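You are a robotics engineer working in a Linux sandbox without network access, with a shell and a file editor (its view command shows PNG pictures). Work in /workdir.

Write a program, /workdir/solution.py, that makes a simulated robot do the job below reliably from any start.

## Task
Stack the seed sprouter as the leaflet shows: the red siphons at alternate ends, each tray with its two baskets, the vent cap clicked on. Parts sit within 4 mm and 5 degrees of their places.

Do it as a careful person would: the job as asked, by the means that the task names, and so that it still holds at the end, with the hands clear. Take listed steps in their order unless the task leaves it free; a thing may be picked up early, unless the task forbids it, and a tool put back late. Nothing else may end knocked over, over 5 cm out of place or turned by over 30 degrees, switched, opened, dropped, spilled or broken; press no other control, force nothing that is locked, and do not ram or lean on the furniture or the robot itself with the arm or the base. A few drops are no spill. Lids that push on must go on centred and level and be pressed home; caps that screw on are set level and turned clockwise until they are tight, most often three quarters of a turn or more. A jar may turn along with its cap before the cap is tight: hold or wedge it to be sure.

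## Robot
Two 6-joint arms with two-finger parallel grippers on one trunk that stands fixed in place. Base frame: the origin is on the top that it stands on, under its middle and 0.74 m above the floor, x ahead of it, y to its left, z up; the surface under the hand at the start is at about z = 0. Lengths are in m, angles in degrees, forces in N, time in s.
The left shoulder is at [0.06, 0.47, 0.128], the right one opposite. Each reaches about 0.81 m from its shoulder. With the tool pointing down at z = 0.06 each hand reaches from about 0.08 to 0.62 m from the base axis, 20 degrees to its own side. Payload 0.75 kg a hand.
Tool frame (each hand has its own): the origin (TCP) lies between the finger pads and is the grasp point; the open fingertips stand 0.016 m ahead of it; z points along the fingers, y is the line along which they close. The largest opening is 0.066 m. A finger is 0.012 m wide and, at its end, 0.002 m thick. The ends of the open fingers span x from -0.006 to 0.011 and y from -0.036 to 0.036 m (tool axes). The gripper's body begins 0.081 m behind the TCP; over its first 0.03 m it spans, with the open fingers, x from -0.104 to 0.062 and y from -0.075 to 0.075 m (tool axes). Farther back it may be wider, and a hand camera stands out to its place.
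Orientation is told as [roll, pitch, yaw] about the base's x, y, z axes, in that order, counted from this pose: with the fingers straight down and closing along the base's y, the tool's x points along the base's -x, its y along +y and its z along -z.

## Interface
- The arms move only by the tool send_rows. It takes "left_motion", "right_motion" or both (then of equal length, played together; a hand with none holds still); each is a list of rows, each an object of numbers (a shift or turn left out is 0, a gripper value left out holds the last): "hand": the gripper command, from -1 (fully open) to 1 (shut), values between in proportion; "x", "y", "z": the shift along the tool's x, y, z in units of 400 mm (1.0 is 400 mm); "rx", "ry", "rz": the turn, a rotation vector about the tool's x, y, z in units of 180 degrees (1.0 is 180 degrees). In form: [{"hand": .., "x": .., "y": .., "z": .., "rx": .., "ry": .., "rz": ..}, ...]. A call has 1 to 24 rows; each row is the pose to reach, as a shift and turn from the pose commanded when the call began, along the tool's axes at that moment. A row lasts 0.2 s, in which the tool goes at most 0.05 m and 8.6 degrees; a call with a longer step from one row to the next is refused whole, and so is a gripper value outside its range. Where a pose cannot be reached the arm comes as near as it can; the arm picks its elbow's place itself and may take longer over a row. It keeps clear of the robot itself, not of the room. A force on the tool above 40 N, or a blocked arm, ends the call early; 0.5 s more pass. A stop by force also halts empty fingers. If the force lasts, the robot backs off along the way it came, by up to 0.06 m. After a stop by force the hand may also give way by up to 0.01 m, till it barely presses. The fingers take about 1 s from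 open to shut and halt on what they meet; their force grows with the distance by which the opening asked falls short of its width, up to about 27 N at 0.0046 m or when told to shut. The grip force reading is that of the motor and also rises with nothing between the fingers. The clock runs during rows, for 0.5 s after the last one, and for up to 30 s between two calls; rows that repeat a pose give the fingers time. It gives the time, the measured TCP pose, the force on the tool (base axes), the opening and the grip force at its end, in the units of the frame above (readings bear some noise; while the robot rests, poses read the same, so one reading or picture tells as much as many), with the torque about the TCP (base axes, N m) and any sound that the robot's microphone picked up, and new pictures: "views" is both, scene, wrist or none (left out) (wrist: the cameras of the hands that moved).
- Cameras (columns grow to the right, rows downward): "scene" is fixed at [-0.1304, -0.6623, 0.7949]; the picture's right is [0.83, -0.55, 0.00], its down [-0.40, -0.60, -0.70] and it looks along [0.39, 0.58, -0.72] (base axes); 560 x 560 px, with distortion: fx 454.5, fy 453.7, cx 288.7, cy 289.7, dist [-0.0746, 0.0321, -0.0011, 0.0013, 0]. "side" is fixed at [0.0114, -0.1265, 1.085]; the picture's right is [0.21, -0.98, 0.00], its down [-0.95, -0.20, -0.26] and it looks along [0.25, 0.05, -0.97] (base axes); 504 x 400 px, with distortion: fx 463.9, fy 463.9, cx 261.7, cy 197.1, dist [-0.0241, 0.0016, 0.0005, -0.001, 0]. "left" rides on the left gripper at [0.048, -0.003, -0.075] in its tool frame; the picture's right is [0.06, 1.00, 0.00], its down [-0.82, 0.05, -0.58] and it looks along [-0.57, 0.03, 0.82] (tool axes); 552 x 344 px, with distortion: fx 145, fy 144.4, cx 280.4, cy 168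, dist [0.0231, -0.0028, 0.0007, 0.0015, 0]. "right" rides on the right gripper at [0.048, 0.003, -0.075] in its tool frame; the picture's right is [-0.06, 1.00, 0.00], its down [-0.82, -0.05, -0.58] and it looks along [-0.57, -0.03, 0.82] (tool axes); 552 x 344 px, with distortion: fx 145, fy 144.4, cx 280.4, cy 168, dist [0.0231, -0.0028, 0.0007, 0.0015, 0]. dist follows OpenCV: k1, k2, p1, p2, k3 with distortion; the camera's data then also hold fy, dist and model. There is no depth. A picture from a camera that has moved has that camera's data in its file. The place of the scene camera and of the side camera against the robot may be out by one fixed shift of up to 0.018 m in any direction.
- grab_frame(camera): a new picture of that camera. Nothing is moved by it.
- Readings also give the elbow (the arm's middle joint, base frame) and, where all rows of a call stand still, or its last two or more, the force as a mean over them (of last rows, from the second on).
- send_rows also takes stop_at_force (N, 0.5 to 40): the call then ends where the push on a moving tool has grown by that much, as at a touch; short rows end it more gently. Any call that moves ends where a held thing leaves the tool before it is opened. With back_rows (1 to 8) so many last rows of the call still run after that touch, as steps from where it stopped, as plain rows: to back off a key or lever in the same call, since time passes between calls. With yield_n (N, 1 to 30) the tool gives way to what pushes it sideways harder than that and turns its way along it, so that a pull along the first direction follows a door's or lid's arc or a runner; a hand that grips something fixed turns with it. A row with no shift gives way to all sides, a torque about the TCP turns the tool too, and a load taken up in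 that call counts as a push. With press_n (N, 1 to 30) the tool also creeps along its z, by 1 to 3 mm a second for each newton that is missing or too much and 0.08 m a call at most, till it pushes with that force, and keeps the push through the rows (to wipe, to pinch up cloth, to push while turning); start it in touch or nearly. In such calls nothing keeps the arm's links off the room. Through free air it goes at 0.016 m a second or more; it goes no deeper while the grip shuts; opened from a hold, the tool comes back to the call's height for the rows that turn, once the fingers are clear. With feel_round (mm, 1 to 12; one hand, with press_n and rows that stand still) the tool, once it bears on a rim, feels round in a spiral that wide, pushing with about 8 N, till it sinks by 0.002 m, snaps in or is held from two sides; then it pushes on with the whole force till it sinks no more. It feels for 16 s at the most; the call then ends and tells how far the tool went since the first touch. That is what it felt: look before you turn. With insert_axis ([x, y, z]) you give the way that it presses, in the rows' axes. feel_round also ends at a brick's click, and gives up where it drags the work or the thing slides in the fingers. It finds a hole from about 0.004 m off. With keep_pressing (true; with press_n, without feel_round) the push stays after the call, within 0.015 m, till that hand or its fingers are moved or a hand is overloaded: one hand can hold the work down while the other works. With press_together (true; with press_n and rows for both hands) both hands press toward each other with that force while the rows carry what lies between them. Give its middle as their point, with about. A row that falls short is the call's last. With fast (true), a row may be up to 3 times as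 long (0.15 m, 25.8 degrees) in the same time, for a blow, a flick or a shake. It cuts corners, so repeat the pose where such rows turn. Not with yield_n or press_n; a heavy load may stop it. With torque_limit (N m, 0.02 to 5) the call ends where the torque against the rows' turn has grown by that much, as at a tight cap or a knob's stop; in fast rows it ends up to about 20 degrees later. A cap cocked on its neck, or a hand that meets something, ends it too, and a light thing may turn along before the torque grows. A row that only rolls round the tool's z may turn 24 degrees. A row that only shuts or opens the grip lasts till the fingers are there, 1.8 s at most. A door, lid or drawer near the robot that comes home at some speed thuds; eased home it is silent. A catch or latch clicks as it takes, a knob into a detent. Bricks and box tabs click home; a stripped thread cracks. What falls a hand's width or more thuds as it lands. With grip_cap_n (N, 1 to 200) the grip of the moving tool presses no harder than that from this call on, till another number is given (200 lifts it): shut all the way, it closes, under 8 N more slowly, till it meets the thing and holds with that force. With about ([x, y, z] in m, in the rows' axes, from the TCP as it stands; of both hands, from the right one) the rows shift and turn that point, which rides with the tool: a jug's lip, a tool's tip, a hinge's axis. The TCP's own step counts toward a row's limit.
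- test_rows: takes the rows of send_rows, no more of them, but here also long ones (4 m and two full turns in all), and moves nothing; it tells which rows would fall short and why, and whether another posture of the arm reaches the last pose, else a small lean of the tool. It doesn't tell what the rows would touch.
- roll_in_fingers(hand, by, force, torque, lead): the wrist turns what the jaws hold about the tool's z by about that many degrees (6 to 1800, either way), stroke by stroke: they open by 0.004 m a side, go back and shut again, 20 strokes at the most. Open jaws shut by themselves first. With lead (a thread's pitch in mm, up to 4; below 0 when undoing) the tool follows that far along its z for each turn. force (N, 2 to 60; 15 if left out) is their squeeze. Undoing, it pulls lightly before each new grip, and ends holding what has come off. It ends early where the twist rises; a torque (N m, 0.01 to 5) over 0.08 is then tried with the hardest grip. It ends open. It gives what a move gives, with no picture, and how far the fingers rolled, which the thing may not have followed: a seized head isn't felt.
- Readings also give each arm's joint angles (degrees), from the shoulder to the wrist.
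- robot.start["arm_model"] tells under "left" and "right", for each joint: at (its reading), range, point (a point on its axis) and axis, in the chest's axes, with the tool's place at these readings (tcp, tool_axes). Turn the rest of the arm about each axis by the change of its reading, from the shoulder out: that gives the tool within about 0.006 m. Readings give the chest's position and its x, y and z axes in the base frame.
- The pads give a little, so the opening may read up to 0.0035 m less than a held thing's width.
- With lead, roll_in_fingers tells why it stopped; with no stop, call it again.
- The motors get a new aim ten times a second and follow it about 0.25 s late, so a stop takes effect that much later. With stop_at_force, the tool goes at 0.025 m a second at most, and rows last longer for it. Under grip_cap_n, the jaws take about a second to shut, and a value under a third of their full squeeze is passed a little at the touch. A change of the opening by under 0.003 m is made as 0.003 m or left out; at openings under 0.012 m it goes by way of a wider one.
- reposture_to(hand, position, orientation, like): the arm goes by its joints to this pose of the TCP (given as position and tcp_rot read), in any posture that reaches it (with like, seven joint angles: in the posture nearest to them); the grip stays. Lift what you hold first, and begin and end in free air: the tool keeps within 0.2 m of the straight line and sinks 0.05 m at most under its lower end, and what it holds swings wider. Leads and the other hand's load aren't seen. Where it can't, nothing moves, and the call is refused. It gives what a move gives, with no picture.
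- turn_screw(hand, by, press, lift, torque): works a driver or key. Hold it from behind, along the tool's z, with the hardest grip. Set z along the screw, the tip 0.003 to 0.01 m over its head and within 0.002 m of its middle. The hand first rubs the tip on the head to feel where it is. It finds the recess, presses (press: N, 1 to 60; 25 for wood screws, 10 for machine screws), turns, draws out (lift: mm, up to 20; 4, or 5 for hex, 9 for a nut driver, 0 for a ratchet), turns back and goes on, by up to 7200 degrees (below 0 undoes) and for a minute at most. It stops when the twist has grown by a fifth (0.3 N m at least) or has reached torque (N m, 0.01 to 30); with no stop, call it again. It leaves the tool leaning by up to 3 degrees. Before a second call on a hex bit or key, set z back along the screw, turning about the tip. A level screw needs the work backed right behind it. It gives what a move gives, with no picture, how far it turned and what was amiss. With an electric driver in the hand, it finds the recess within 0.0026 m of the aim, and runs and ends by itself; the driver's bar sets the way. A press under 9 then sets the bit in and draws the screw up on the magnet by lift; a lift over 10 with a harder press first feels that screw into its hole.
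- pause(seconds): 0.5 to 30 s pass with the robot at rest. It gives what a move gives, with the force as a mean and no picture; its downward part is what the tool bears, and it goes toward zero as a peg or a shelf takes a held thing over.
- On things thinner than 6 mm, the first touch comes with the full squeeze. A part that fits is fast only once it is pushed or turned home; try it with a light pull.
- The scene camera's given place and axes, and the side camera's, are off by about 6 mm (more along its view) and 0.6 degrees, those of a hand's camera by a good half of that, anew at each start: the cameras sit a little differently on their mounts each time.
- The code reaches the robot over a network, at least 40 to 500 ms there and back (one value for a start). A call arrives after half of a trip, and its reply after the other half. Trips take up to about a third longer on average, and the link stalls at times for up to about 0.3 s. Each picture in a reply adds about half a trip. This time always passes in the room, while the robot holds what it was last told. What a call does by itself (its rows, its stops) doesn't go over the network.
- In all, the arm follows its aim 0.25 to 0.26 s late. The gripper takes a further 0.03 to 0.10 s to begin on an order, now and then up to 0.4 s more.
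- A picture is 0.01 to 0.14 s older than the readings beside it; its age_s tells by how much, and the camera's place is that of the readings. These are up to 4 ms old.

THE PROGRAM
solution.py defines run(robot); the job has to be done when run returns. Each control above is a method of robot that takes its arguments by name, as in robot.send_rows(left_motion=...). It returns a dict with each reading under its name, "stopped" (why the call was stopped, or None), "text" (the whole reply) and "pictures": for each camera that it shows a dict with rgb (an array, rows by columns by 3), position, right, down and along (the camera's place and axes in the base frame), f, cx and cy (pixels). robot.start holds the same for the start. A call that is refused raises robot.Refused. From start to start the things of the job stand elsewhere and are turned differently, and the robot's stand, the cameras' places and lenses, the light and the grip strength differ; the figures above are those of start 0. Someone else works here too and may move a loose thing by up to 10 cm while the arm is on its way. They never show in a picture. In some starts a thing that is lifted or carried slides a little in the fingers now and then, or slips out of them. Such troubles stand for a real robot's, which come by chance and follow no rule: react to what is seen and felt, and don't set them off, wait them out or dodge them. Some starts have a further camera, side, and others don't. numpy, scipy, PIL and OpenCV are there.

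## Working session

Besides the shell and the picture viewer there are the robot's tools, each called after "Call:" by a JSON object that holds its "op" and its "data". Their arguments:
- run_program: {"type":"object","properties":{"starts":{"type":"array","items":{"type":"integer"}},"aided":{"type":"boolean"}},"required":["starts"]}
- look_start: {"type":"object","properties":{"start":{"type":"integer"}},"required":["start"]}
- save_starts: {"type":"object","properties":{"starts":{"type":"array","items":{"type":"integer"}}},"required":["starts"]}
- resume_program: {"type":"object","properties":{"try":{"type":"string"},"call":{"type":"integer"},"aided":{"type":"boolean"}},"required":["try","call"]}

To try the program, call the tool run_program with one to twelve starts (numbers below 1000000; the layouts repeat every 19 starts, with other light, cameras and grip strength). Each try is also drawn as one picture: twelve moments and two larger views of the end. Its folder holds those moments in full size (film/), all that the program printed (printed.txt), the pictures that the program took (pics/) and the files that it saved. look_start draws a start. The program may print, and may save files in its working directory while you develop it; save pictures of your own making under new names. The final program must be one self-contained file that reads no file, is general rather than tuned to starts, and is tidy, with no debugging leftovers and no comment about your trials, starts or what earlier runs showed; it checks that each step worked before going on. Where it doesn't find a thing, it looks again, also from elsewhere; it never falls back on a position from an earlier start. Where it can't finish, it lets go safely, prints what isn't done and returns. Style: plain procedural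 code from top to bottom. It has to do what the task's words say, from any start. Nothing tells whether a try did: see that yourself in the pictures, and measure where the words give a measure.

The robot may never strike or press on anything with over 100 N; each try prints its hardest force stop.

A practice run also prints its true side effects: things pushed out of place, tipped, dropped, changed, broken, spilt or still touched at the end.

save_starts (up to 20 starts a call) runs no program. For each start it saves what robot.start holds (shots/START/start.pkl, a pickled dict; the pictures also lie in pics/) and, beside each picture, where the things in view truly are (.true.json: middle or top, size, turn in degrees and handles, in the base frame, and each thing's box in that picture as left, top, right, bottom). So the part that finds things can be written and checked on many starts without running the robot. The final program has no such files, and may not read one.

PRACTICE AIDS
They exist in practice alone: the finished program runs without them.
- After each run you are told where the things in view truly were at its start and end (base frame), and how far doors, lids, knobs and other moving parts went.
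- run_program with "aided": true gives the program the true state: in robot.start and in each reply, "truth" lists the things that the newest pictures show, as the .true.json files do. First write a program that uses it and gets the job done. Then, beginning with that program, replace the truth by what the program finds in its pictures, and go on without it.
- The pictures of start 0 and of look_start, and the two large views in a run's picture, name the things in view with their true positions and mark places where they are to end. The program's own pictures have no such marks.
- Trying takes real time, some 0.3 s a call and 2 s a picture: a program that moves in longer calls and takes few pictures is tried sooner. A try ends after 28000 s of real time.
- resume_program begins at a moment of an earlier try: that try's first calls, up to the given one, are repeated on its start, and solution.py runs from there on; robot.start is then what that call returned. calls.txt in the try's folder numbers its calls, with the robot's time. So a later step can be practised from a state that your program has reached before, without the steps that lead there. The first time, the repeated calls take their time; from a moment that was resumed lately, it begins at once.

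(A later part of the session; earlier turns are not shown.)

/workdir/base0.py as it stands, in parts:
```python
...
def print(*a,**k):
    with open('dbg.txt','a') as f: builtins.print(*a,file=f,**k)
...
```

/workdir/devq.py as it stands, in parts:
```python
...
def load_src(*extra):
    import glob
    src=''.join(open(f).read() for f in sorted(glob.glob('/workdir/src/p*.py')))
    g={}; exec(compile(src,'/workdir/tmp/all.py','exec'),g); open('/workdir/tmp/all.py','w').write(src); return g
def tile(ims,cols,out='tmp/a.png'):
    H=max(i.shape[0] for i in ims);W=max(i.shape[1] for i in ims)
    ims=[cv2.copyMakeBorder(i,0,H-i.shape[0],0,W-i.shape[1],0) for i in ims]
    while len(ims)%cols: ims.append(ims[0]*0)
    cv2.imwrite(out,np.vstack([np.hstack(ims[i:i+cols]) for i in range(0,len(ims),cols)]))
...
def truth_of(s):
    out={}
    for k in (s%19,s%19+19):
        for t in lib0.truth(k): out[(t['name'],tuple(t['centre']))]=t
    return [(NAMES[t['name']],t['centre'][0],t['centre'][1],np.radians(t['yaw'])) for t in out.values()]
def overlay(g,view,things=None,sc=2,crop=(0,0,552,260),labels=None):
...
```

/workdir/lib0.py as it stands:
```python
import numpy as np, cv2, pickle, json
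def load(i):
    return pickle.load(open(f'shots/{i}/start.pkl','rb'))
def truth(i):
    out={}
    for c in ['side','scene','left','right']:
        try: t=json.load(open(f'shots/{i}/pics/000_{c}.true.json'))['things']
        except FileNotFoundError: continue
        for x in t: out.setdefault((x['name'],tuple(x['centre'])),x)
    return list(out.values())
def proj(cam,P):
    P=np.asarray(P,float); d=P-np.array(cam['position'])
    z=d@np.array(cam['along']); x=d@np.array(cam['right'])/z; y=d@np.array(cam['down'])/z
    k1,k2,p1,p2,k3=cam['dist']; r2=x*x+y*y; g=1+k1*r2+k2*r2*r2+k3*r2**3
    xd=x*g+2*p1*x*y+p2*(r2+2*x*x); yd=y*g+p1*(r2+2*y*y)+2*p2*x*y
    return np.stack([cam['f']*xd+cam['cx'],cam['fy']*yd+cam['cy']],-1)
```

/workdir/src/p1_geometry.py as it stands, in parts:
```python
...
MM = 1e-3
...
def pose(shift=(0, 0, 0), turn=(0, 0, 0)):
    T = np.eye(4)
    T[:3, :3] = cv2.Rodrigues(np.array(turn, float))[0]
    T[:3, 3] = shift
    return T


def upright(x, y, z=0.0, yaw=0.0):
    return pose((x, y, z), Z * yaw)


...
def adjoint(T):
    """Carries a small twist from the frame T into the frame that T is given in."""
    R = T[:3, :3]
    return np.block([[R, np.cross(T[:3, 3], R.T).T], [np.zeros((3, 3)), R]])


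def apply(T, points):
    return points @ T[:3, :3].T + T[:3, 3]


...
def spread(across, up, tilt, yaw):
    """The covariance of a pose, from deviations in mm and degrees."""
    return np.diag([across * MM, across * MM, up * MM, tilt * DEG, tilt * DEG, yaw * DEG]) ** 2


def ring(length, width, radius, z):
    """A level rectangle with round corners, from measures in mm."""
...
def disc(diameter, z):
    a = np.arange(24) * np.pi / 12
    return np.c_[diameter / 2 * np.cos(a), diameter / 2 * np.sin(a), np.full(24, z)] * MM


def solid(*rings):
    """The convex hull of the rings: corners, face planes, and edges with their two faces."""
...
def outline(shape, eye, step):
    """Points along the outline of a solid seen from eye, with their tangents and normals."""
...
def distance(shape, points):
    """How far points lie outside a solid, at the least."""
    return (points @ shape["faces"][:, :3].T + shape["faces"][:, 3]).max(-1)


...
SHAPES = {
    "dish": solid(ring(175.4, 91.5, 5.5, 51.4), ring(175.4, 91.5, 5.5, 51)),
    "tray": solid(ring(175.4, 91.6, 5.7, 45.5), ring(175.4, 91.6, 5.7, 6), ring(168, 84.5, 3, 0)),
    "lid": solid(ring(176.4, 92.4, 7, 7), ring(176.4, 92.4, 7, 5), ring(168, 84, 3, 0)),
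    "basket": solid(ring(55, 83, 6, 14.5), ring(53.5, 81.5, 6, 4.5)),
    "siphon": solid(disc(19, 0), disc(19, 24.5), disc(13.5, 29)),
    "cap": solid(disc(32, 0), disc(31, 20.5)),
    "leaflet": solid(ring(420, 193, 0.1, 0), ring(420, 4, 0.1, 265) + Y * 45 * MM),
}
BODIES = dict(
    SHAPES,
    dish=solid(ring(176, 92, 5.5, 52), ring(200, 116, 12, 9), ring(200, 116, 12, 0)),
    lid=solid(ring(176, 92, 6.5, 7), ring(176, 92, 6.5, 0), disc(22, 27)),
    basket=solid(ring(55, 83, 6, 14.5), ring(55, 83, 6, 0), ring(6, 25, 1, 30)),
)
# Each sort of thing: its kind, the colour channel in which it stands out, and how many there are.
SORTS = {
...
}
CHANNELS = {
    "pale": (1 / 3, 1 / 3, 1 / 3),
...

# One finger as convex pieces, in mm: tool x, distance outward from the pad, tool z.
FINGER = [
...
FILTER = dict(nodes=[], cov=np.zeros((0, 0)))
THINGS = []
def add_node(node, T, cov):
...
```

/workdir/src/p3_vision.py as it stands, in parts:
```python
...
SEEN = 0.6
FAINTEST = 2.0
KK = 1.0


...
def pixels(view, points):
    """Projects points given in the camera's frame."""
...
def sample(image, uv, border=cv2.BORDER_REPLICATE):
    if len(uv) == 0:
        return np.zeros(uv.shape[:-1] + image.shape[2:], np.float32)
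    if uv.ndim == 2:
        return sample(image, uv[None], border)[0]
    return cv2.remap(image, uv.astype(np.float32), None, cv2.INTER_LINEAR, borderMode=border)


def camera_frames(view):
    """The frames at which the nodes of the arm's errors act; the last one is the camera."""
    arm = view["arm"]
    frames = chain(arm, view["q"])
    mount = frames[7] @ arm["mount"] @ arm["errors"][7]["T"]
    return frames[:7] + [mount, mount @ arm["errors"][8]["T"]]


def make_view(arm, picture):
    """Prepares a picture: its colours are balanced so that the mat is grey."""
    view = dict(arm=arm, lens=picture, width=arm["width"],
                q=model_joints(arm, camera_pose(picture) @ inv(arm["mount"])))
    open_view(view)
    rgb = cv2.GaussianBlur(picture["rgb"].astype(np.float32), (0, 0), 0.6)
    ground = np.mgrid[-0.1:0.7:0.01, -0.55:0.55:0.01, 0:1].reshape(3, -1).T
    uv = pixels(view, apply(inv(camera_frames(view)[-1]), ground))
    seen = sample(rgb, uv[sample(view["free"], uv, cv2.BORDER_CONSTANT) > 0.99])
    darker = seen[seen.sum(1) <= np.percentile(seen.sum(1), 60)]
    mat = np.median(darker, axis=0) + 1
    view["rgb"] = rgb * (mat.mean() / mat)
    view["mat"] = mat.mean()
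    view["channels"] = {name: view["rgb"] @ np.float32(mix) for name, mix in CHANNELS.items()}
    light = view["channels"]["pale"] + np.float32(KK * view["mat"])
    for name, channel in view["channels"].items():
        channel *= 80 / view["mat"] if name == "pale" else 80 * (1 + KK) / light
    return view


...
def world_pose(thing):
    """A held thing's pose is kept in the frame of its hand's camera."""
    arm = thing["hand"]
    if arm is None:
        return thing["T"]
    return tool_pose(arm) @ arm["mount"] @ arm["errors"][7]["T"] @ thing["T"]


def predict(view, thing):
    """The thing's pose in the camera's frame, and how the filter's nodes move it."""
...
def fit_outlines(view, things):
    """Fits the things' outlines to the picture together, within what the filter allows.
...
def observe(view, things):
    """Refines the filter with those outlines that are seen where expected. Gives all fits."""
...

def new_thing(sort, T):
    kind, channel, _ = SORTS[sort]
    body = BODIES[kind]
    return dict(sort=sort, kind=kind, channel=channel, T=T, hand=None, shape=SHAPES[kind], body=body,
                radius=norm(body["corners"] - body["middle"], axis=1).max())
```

View /workdir/tmp/a.png

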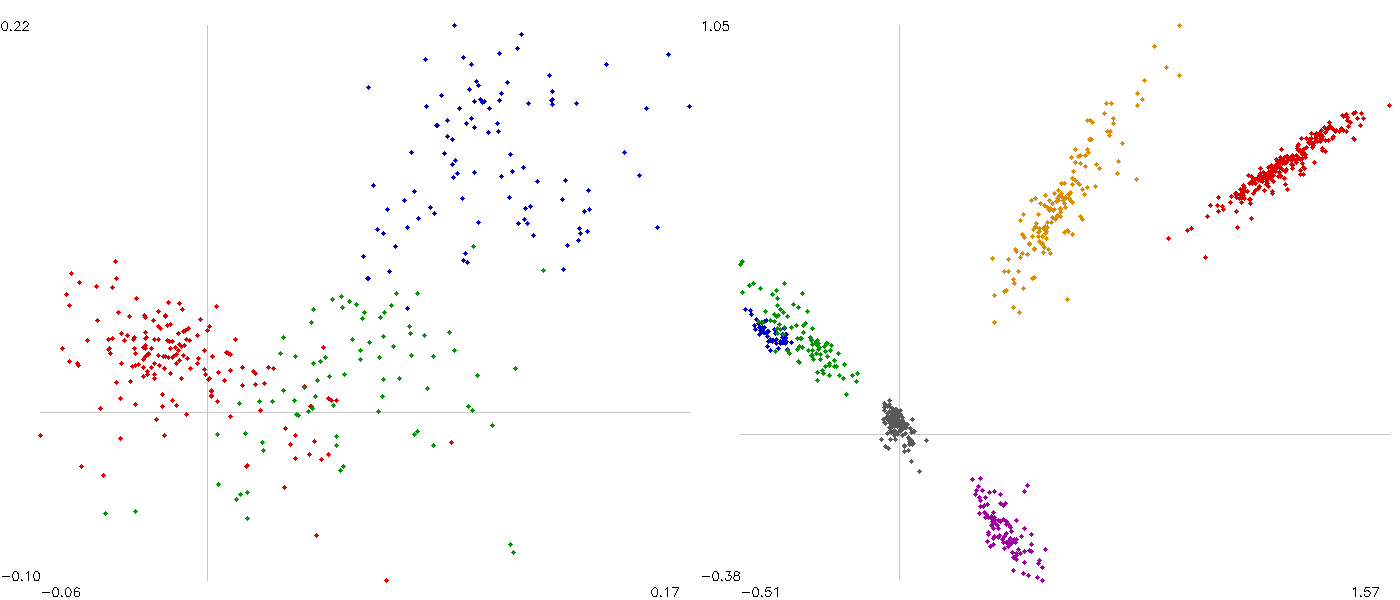

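```bash
cd /workdir && python - <<'E'
s=open('src/p1_geometry.py').read()
a=s.index('# Each sort of thing');b=s.index('CHANNELS = {')
s=s[:a]+'''# For the search: length and width (none for a round thing), and the heights of the outline's
# far and near sides, in mm.
OUTLINES = {
    "dish": (175.5, 91.5, 51.5, 51.5),
    "tray": (175.5, 91.5, 45.5, 4),
    "lid": (176, 92, 7, 5),
    "basket": (55, 83, 14.5, 5),
    "siphon": (19, None, 25, 0),
    "cap": (32, None, 20.5, 0),
}
# Each sort of part: its kind, how many there are, the channel in which it stands out
# from the mat, and its tint (red against green, yellow against blue).
SORTS = {
    "lid": ("lid", 1, "green", (-0.41, 0.26)),
    "tray": ("tray", 3, "pale", (0.0, 0.03)),
    "dish": ("dish", 1, "pale", (0.1, 0.13)),
    "orange basket": ("basket", 2, "orange", (0.53, 0.6)),
    "green basket": ("basket", 2, "green", (-0.31, 0.23)),
    "purple basket": ("basket", 2, "purple", (0.33, -0.25)),
    "siphon": ("siphon", 3, "red", (1.2, 0.68)),
    "vent cap": ("cap", 1, "pale", (0.05, 0.02)),
}
'''+s[b:]
s=s.replace('''    "leaflet": solid(ring(420, 193, 0.1, 0), ring(420, 4, 0.1, 265) + Y * 45 * MM),
''','')
s=s.replace('''ring(6, 25, 1, 30)),
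''','''ring(6, 25, 1, 30)),
    leaflet=solid(ring(420, 193, 1, 0), ring(420, 4, 1, 265) + Y * 45 * MM),
''')
s=s.replace('''# One finger as''','''STUB = np.array([65, 0, 24]) * MM

# One finger as''')
open('src/p1_geometry.py','w').write(s)
s=open('src/p3_vision.py').read()
s=s[:s.index('def new_thing(')]
s=s.replace("KK = 1.0\n","").replace('np.float32(KK * view["mat"])','np.float32(view["mat"])').replace('80 * (1 + KK) / light','160 / light')
open('src/p3_vision.py','w').write(s)
E
cat > src/p4_find.py <<'E'
# ---------------------------------------------------------------- finding things

def new_thing(kind, T, sort=None, channel="pale"):
    body = BODIES[kind]
    return dict(kind=kind, sort=sort, channel=channel, T=T, hand=None, shape=SHAPES.get(kind),
                body=body, radius=norm(body["corners"] - body["middle"], axis=1).max(),
                seen=0, missed=0, stub_votes=0.0, placed=False)


def forget(thing):
    THINGS[:] = [other for other in THINGS if other is not thing]


def on_plane(view, image, xs, ys, z):
    """The image as it lies on a level plane, and where it is in free view."""
    grid = np.stack(np.meshgrid(xs, ys, [z], indexing="ij"), -1)[:, :, 0]
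    points = apply(inv(camera_frames(view)[-1]), grid)
    uv = pixels(view, points)
    free = (sample(view["free"], uv, cv2.BORDER_CONSTANT) > 0.99) & (points[..., 2] > 0.02)
    return sample(image, uv), free


def edge_maps(view, channel, xs, ys, z, slack):
    """For 24 directions, how well an edge that faces that way shows near each cell of a plane."""
    image, free = on_plane(view, view["channels"][channel], xs, ys, z)
    gx, gy = cv2.Sobel(image, -1, 0, 1, scale=1 / 8), cv2.Sobel(image, -1, 1, 0, scale=1 / 8)
    size = np.sqrt(gx * gx + gy * gy + 3.0 ** 2)
    maps = []
    for a in np.arange(24) * np.pi / 12:
        facing = np.maximum(-(gx * np.float32(np.cos(a)) + gy * np.float32(np.sin(a))) / size, 0)
        near = cv2.dilate(facing * facing * facing * free, np.ones((slack, slack)))
        maps.append(np.where(free, near, np.float32(np.nan)))
    return np.array(maps)


def candidates(view, sort, level=0.0):
    """The most likely poses of a sort of part that stands on a level plane."""
    kind, _, channel, _ = SORTS[sort]
    length, width, far, near = OUTLINES[kind]
    if width is None:
        facing = np.arange(12) * np.pi / 6
        points, yaws = length / 2 * np.c_[np.cos(facing), np.sin(facing)], [0.0]
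    else:
        facing, along = np.repeat(np.arange(4) * np.pi / 2, 6), np.tile(np.linspace(-0.75, 0.75, 6), 4)
        points = np.c_[np.cos(facing) - along * np.sin(facing), np.sin(facing) + along * np.cos(facing)]
        points, yaws = points * (length / 2, width / 2), np.arange(0, 180, 6) * DEG
    cell, cells, border = 2.5 * MM, 160, 40
    eye = camera_frames(view)[-1][:3, 3]
    xs, ys = (eye[k] + np.arange(-cells, cells + 1) * cell for k in (0, 1))
    maps = np.array([edge_maps(view, channel, xs, ys, level + z * MM, 5 if length > 100 else 3)
                     for z in (far, near)])
    inside, free = on_plane(view, view["channels"][channel], xs, ys, level + far * MM / 2)
    likely = cv2.dilate(inside * free, np.ones((7, 7))) > (100 if channel == "pale" else 10)
    stride = 2 if width else 1
    i, j = np.array(np.nonzero(likely[border:-border:stride, border:-border:stride])) * stride + border
    found = []
    for yaw in yaws:
        turn = upright(0, 0, 0, yaw)[:2, :2]
        di, dj = np.round(turn @ points.T * MM / cell).astype(int)
        I, J, angle = i[:, None] + di, j[:, None] + dj, facing + yaw
        is_near = (cells - I) * np.cos(angle) + (cells - J) * np.sin(angle) > 0
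        edge = maps[is_near.astype(int), np.round(angle * 12 / np.pi).astype(int) % 24, I, J]
        score = np.nan_to_num(edge, nan=0.25).mean(1) * (np.isnan(edge).mean(1) < 0.45)
        found += [(score[k], xs[i[k]], ys[j[k]], yaw) for k in np.nonzero(score > 0.4)[0]]
    best = []
    for _, x, y, yaw in sorted(found, reverse=True):
        if len(best) < 6 and all(np.hypot(x - T[0, 3], y - T[1, 3]) > 15 * MM for T in best):
            best.append(upright(x, y, level, yaw))
    return best


def tint(view, T, points):
    uv = pixels(view, apply(T, points))
    colours = sample(view["rgb"], uv[sample(view["free"], uv, cv2.BORDER_CONSTANT) > 0.99])
    if len(colours) < 6:
        return np.full(2, np.nan)
    r, g, b = np.median(colours, axis=0)
    return np.array([r - g, (r + g) / 2 - b]) * 3 / (r + g + b + 1)


def looks_right(view, thing, T):
    """Whether the colours in and around the outline at T are those of the part on the mat."""
    points, _, normal = outline(thing["shape"], inv(T)[:3, 3], thing["radius"] / 8)
    middle = thing["shape"]["middle"]
    within = tint(view, T, middle + (points - middle) * (0.92 if thing["kind"] == "basket" else 0.6))
    own = SORTS[thing["sort"]][3]
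    rival = SORTS[{"dish": "tray", "tray": "dish"}.get(thing["sort"], thing["sort"])][3]
    return (norm(within - own) < 0.15 + 0.5 * norm(own) and norm(within - own) <= norm(within - rival)
            and norm(tint(view, T, points + normal * 8 * MM)) < 0.3)


def overlap(a, b):
    """Whether the middle of one thing stands within the other."""
    for outer, inner in ((a, b), (b, a)):
        point = apply(inv(world_pose(outer)) @ world_pose(inner), inner["body"]["middle"])
        if distance(outer["body"], point) < 4 * MM:
            return True
    return False


def discover(view, sort, level=0.0, inside=None):
    """Gives the parts of a sort that the view shows and that are not yet known."""
    kind, _, channel, _ = SORTS[sort]
    found = []
    for T in candidates(view, sort, level):
        thing = new_thing(kind, T, sort, channel)
        thing.update(doubt=spread(3, 0.05, 0.02, 3), inside=inside)
        if any(overlap(thing, other) for other in THINGS if other is not inside):
            continue
        for fit in fit_outlines(view, [thing])[0]:
            relative = fit["T"] @ pose(fit["shift"][:3], fit["shift"][3:6])
            if fit["support"] > 0.68 and fit["share"] > 0.55 and looks_right(view, thing, relative):
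                add_node(thing, T, thing["doubt"] * 4)
                THINGS.append(thing)
                found.append(thing)
    return found


def vote_on_stub(view, tray):
    """Turns a tray about if the black hole of its stub shows at the other end."""
    T = predict(view, tray)[0]
    holes = np.mgrid[-3:3.1, -3:3.1, 0:1].reshape(3, -1).T * MM
    for end in (1, -1):
        centres = holes + STUB * (end, 1, 1)
        uv = pixels(view, apply(T, centres[:, None] + np.vstack([0 * X, disc(9, 0)])))
        if sample(view["free"], uv, cv2.BORDER_CONSTANT).min() > 0.99:
            pale = sample(view["channels"]["pale"], uv)
            dark = (1 - pale[:, 0] / np.percentile(pale[:, 1:], 30, axis=1)).max()
            tray["stub_votes"] += end * (min(dark, 0.3) - 0.08)
    if tray["stub_votes"] < 0:
        half_turn = upright(0, 0, 0, np.pi)
        tray["T"], tray["stub_votes"] = tray["T"] @ half_turn, -tray["stub_votes"]
        FILTER["cov"][tray["at"]] = adjoint(half_turn) @ FILTER["cov"][tray["at"]]
        FILTER["cov"][:, tray["at"]] = FILTER["cov"][:, tray["at"]] @ adjoint(half_turn).T


def track(view):
    """Refines everything that is near, and counts what was and what was not seen."""
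    near = [thing for thing in THINGS if thing["shape"] and thing["hand"] in (None, view["arm"])
            and norm(predict(view, thing)[0][:3, 3]) < 0.45]
    for thing in THINGS:
        thing["fit"] = None
    for fit in observe(view, near):
        thing = fit["thing"]
        thing["fit"] = fit
        if fit["support"] > SEEN:
            thing["seen"] += 1
            if thing["kind"] == "tray" and thing["hand"] is None and not thing["placed"]:
                vote_on_stub(view, thing)
        elif fit["support"] < 0.35 and fit["share"] > 0.5:
            thing["missed"] += 1


def of_sort(sort):
    return [thing for thing in THINGS if thing["sort"] == sort]


def study(view):
    """Looks for the parts that are not yet well known, and refines all that are."""
    track(view)
    found = False
    for sort, (_, count, _, _) in SORTS.items():
        if sum(thing["seen"] > 2 + thing["missed"] for thing in of_sort(sort)) < count:
            found |= bool(discover(view, sort))
    if found:
        track(view)


def find_leaflet(views):
    """The leaflet's foot is a straight edge with the mat in front of it, and it has two ends."""
    cell = 5 * MM
    xs, ys = np.arange(0.3, 0.75, cell), np.arange(-0.7, 0.7, cell)
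    total, weight = np.zeros((2, len(xs), len(ys)), np.float32)
    for view in views:
        pale, free = on_plane(view, view["channels"]["pale"], xs, ys, 0.0)
        behind, before = np.roll(pale, -1, 0), np.roll(pale, 1, 0)
        free &= np.roll(free, -1, 0) & np.roll(free, 1, 0)
        total += free * np.clip(np.log((behind + 1) / (before + 1)) / 0.4, 0, 1)
        weight += free
    edge = total / (weight + 0.5)
    best = (0, 0, 0, 0)
    for slant in np.arange(-20, 21) * DEG:
        kernel = np.zeros((41, 121), np.float32)
        for s in range(-56, 57):
            kernel[20 - round(s * np.sin(slant)), 60 + round(s * np.cos(slant))] += 1 if abs(s) <= 42 else -1
        score = cv2.filter2D(edge, -1, kernel / 85, borderType=cv2.BORDER_CONSTANT)
        i, j = np.unravel_index(score.argmax(), score.shape)
        best = max(best, (score[i, j], xs[i], ys[j], slant))
    score, x, y, slant = best
    if score > 0.3:
        THINGS.append(new_thing("leaflet", upright(x, y, 0, slant - np.pi / 2) @ pose(Y * 96.5 * MM)))
    return score


E
cat > t6.py <<'E'
from devq import *
import time,os
DEG=np.pi/180
run=os.environ.get('R','009')
for s in map(int,sys.argv[1:]):
    g=load_src(); exec(os.environ.get('X',''),g); L=pickle.load(open(f'runs/{run}_start{s}/log.pkl','rb')); t0=time.time()
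    for n in ('left','right'): g['ARMS'][n]=g['make_arm'](L[0][2],n)
    TR=truth_of(s); views=[]; ims=[]
    for n,k,r in L:
        if n!='grab_frame': continue
        v=g['make_view'](g['ARMS'][k['camera']],r['pictures'][k['camera']]); views.append(v); g['study'](v)
        if s==int(sys.argv[-1]): ims.append(overlay(g,v,[t for t in g['THINGS'] if t['shape']],labels={id(t):'%.2f'%t['fit']['support'] for t in g['THINGS'] if t.get('fit')},sc=2,crop=(0,0,552,220)))
    sc=g['find_leaflet'](views); out=[]; used=set()
    for t in g['THINGS']:
        c=[(np.hypot(x-t['T'][0,3],y-t['T'][1,3]),i) for i,(n,x,y,yaw) in enumerate(TR) if n==(t['sort'] or 'leaflet')]
        d,i=min(c) if c else (9,0); e=g['wrap'](g['yaw_of'](t['T'])-TR[i][3])/DEG
        if t['kind'] in ('siphon','cap'): e=0
        elif t['kind']!='tray': e=(e+90)%180-90
        if d>0.02 or abs(e)>3: out.append(f"\n   FALSE {t['sort']} {t['T'][:2,3]} d={d:.3f} yaw {e:.1f} seen {t['seen']} missed {t['missed']} votes {t['stub_votes']:.2f}")
        else: used.add(i); out.append(f"{(t['sort'] or 'LEAF')[:3]}:{d*1e3:.0f}mm {t['seen']}/{t['missed']}"+(' v%.1f'%t['stub_votes'] if t['kind']=='tray' else ''))
    print(s,'t %.1f'%(time.time()-t0),'leaf %.2f'%sc,' '.join(sorted(out,key=lambda o:o[0]=='\n')),'MISSING' if len(used)<len(TR) else '',[TR[i][:3] for i in range(len(TR)) if i not in used])
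tile(ims[:6],2); tile(ims[9:15],2,'tmp/b.png')
E
export OMP_NUM_THREADS=1 OPENBLAS_NUM_THREADS=1; python t6.py 0 1 2 4 5 6 > tmp/o1 2>&1 & python t6.py 7 8 9 10 11 3 > tmp/o2 2>&1; wait; cat tmp/o1 tmp/o2
```

```text
0 t 10.6 leaf 0.79 tra:18mm 13/0 v2.0 ora:17mm 19/0 ora:16mm 17/0 gre:18mm 11/0 pur:17mm 10/0 dis:19mm 12/2 gre:19mm 5/0 sip:19mm 8/0 sip:18mm 9/0 ven:20mm 10/0 sip:18mm 11/0 tra:19mm 3/0 v0.6 lid:19mm 9/0 pur:17mm 7/0 tra:20mm 4/0 v0.6 LEA:17mm 0/0  []
1 t 10.6 leaf 0.78 tra:17mm 11/0 v2.0 gre:17mm 12/0 dis:10mm 6/4 gre:17mm 5/0 ven:20mm 13/1 sip:16mm 9/0 tra:15mm 4/0 v1.0 sip:17mm 7/0 sip:17mm 5/0 tra:18mm 4/0 v0.9 
   FALSE lid [ 0.31 -0.18] d=0.021 yaw -1.0 seen 13 missed 0 votes 0.00 
   FALSE orange basket [0.52 0.06] d=0.020 yaw -0.2 seen 11 missed 0 votes 0.00 
   FALSE dish [ 0.53 -0.05] d=0.270 yaw 84.3 seen 1 missed 7 votes 0.00 
   FALSE orange basket [ 0.41 -0.03] d=0.022 yaw -0.4 seen 13 missed 1 votes 0.00 
   FALSE purple basket [ 0.43 -0.16] d=0.022 yaw -1.1 seen 5 missed 0 votes 0.00 
   FALSE purple basket [ 0.44 -0.3 ] d=0.024 yaw -1.3 seen 4 missed 0 votes 0.00 
   FALSE None [ 0.6  -0.26] d=0.026 yaw 0.0 seen 0 missed 0 votes 0.00 MISSING [('orange basket', 0.532, 0.079), ('orange basket', 0.419, -0.008), ('purple basket', 0.444, -0.145), ('purple basket', 0.45, -0.283), ('lid', 0.321, -0.166), ('leaflet', 0.604, -0.24)]
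2 t 8.0 leaf 0.89 tra:6mm 15/0 v2.9 dis:6mm 22/0 ora:7mm 9/0 gre:7mm 7/0 ora:6mm 12/0 gre:8mm 3/0 sip:6mm 14/0 sip:7mm 11/0 ven:6mm 12/0 sip:6mm 9/0 sip:6mm 6/0 tra:6mm 4/0 v0.8 lid:6mm 10/0 tra:5mm 11/0 v1.5 pur:6mm 6/0 pur:7mm 2/0 LEA:5mm 0/0 
   FALSE green basket [ 0.58 -0.05] d=0.188 yaw -89.9 seen 1 missed 6 votes 0.00  []
4 t 8.3 leaf 0.86 tra:13mm 15/0 v2.4 ora:12mm 21/0 gre:13mm 4/0 pur:13mm 14/0 ora:13mm 18/0 gre:14mm 4/0 sip:13mm 7/0 ven:13mm 11/0 dis:14mm 15/1 sip:13mm 10/0 tra:14mm 5/0 v1.3 sip:14mm 6/0 sip:13mm 5/0 lid:13mm 6/0 pur:13mm 7/0 tra:14mm 4/0 v1.0 LEA:9mm 0/0  []
5 t 10.2 leaf 0.82 tra:13mm 11/0 v2.0 dis:12mm 21/1 ora:12mm 7/0 gre:15mm 8/0 gre:11mm 5/0 sip:13mm 14/0 ora:14mm 10/1 sip:12mm 7/0 sip:12mm 8/0 sip:12mm 7/0 ven:12mm 15/0 sip:11mm 6/0 tra:14mm 4/0 v1.0 lid:11mm 11/0 pur:10mm 7/0 pur:11mm 5/0 tra:11mm 4/0 v1.2 LEA:11mm 0/0  []
6 t 10.2 leaf 0.78 tra:5mm 15/0 v2.7 ora:8mm 11/0 gre:7mm 8/0 sip:6mm 14/0 ora:10mm 7/1 sip:8mm 9/0 sip:7mm 11/0 ven:8mm 6/0 tra:4mm 5/0 v0.7 pur:10mm 6/0 lid:11mm 9/0 pur:12mm 5/0 tra:11mm 3/0 v0.7 LEA:20mm 0/0 
   FALSE dish [ 0.34 -0.02] d=0.030 yaw -0.8 seen 1 missed 16 votes 0.00 MISSING [('dish', 0.362, -0.04), ('green basket', 0.658, 0.178)]
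7 t 14.1 leaf 0.82 tra:14mm 14/0 v2.2 ora:13mm 14/0 gre:14mm 7/0 sip:14mm 14/0 ven:14mm 17/0 ora:13mm 9/0 sip:14mm 8/2 sip:14mm 12/0 tra:14mm 9/0 v1.8 pur:15mm 7/0 lid:13mm 10/0 pur:14mm 5/0 LEA:18mm 0/0 
   FALSE tray [ 0.35 -0.  ] d=0.221 yaw 159.2 seen 1 missed 8 votes 0.02 
   FALSE tray [ 0.19 -0.28] d=0.013 yaw -179.6 seen 1 missed 1 votes 0.00 MISSING [('dish', 0.346, -0.022), ('green basket', 0.599, 0.18), ('tray', 0.178, -0.27)]
8 t 11.2 leaf 0.86 lid:7mm 13/0 tra:5mm 17/0 v2.1 dis:4mm 23/0 ora:8mm 9/0 gre:8mm 7/0 sip:1mm 15/0 ven:5mm 11/0 ora:4mm 11/0 gre:7mm 6/0 sip:2mm 11/0 sip:1mm 13/0 sip:2mm 7/0 tra:2mm 9/0 v1.4 sip:2mm 4/0 pur:9mm 5/0 pur:8mm 6/0 tra:5mm 5/0 v1.3 LEA:10mm 0/0 
   FALSE vent cap [ 0.03 -0.01] d=0.277 yaw 0.0 seen 1 missed 0 votes 0.00  []
9 t 13.1 leaf 0.80 tra:6mm 12/1 v3.0 ora:2mm 8/0 sip:16mm 16/0 sip:14mm 11/0 ora:12mm 8/2 gre:8mm 4/0 sip:14mm 10/0 sip:14mm 9/0 ven:18mm 11/0 tra:13mm 3/0 v0.5 pur:18mm 6/1 lid:19mm 8/1 
   FALSE tray [ 0.33 -0.02] d=0.243 yaw -3.5 seen 4 missed 6 votes 0.12 
   FALSE tray [ 0.15 -0.25] d=0.023 yaw 2.3 seen 1 missed 3 votes 0.19 
   FALSE purple basket [ 0.44 -0.41] d=0.026 yaw 2.8 seen 4 missed 0 votes 0.00 
   FALSE None [ 0.68 -0.27] d=0.024 yaw 2.0 seen 0 missed 0 votes 0.00 MISSING [('dish', 0.332, -0.027), ('green basket', 0.612, 0.064), ('tray', 0.147, -0.23), ('purple basket', 0.413, -0.398), ('leaflet', 0.652, -0.277)]
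10 t 10.4 leaf 0.83 lid:2mm 12/0 tra:2mm 14/0 v1.8 ora:5mm 12/0 gre:3mm 9/0 pur:2mm 12/0 dis:14mm 6/1 ora:4mm 18/0 gre:4mm 5/0 ven:2mm 12/0 sip:2mm 11/0 tra:1mm 4/0 v0.6 sip:2mm 7/0 sip:2mm 5/0 pur:3mm 6/0 tra:2mm 5/0 v0.7 LEA:3mm 0/0 MISSING [('dish', 0.272, 0.034), ('tray', 0.138, 0.258), ('green basket', 0.49, 0.207)]
11 t 14.6 leaf 0.88 tra:5mm 13/0 v2.4 ora:13mm 13/3 ora:9mm 19/1 gre:5mm 10/0 sip:12mm 8/0 sip:13mm 5/0 sip:9mm 8/0 tra:10mm 5/0 v1.3 gre:7mm 4/0 lid:18mm 11/0 pur:15mm 10/0 pur:18mm 8/0 ven:14mm 5/0 tra:18mm 4/0 v0.7 LEA:15mm 0/0 
   FALSE dish [0.27 0.  ] d=0.030 yaw -2.2 seen 1 missed 7 votes 0.00 
   FALSE vent cap [0.02 0.04] d=0.166 yaw 0.0 seen 1 missed 0 votes 0.00 
   FALSE vent cap [-0.03  0.07] d=0.217 yaw 0.0 seen 1 missed 0 votes 0.00 
   FALSE dish [ 0.44 -0.18] d=0.232 yaw -9.2 seen 1 missed 1 votes 0.00 MISSING [('dish', 0.265, -0.028), ('siphon', 0.017, 0.093), ('green basket', 0.484, 0.108)]
3 t 11.0 leaf 0.89 dis:10mm 22/0 ora:7mm 11/0 gre:5mm 8/0 sip:12mm 16/0 sip:12mm 14/0 ven:13mm 16/0 tra:7mm 12/0 v2.6 ora:9mm 13/0 gre:3mm 3/0 sip:14mm 8/2 tra:12mm 9/0 v1.2 pur:12mm 10/0 lid:13mm 10/0 pur:12mm 4/0 tra:14mm 5/0 v1.5 LEA:16mm 0/0 MISSING [('tray', 0.152, -0.178), ('green basket', 0.514, 0.355), ('siphon', 0.217, 0.083)]
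```

```bash
cd /workdir && export OMP_NUM_THREADS=1; python t6.py 9 >/dev/null; python -c "
import cv2,numpy as np
a=cv2.imread('tmp/a.png')[:880]; cv2.imwrite('tmp/c.png',a)"; python t6.py 7 > /dev/null;  python -c "
import cv2,numpy as np
a=cv2.imread('tmp/a.png')[:440]; cv2.imwrite('tmp/c.png',cv2.resize(np.vstack([cv2.imread('tmp/c.png'),a]),None,fx=.8,fy=.8,interpolation=cv2.INTER_AREA))"
```

```text
(no output)
```

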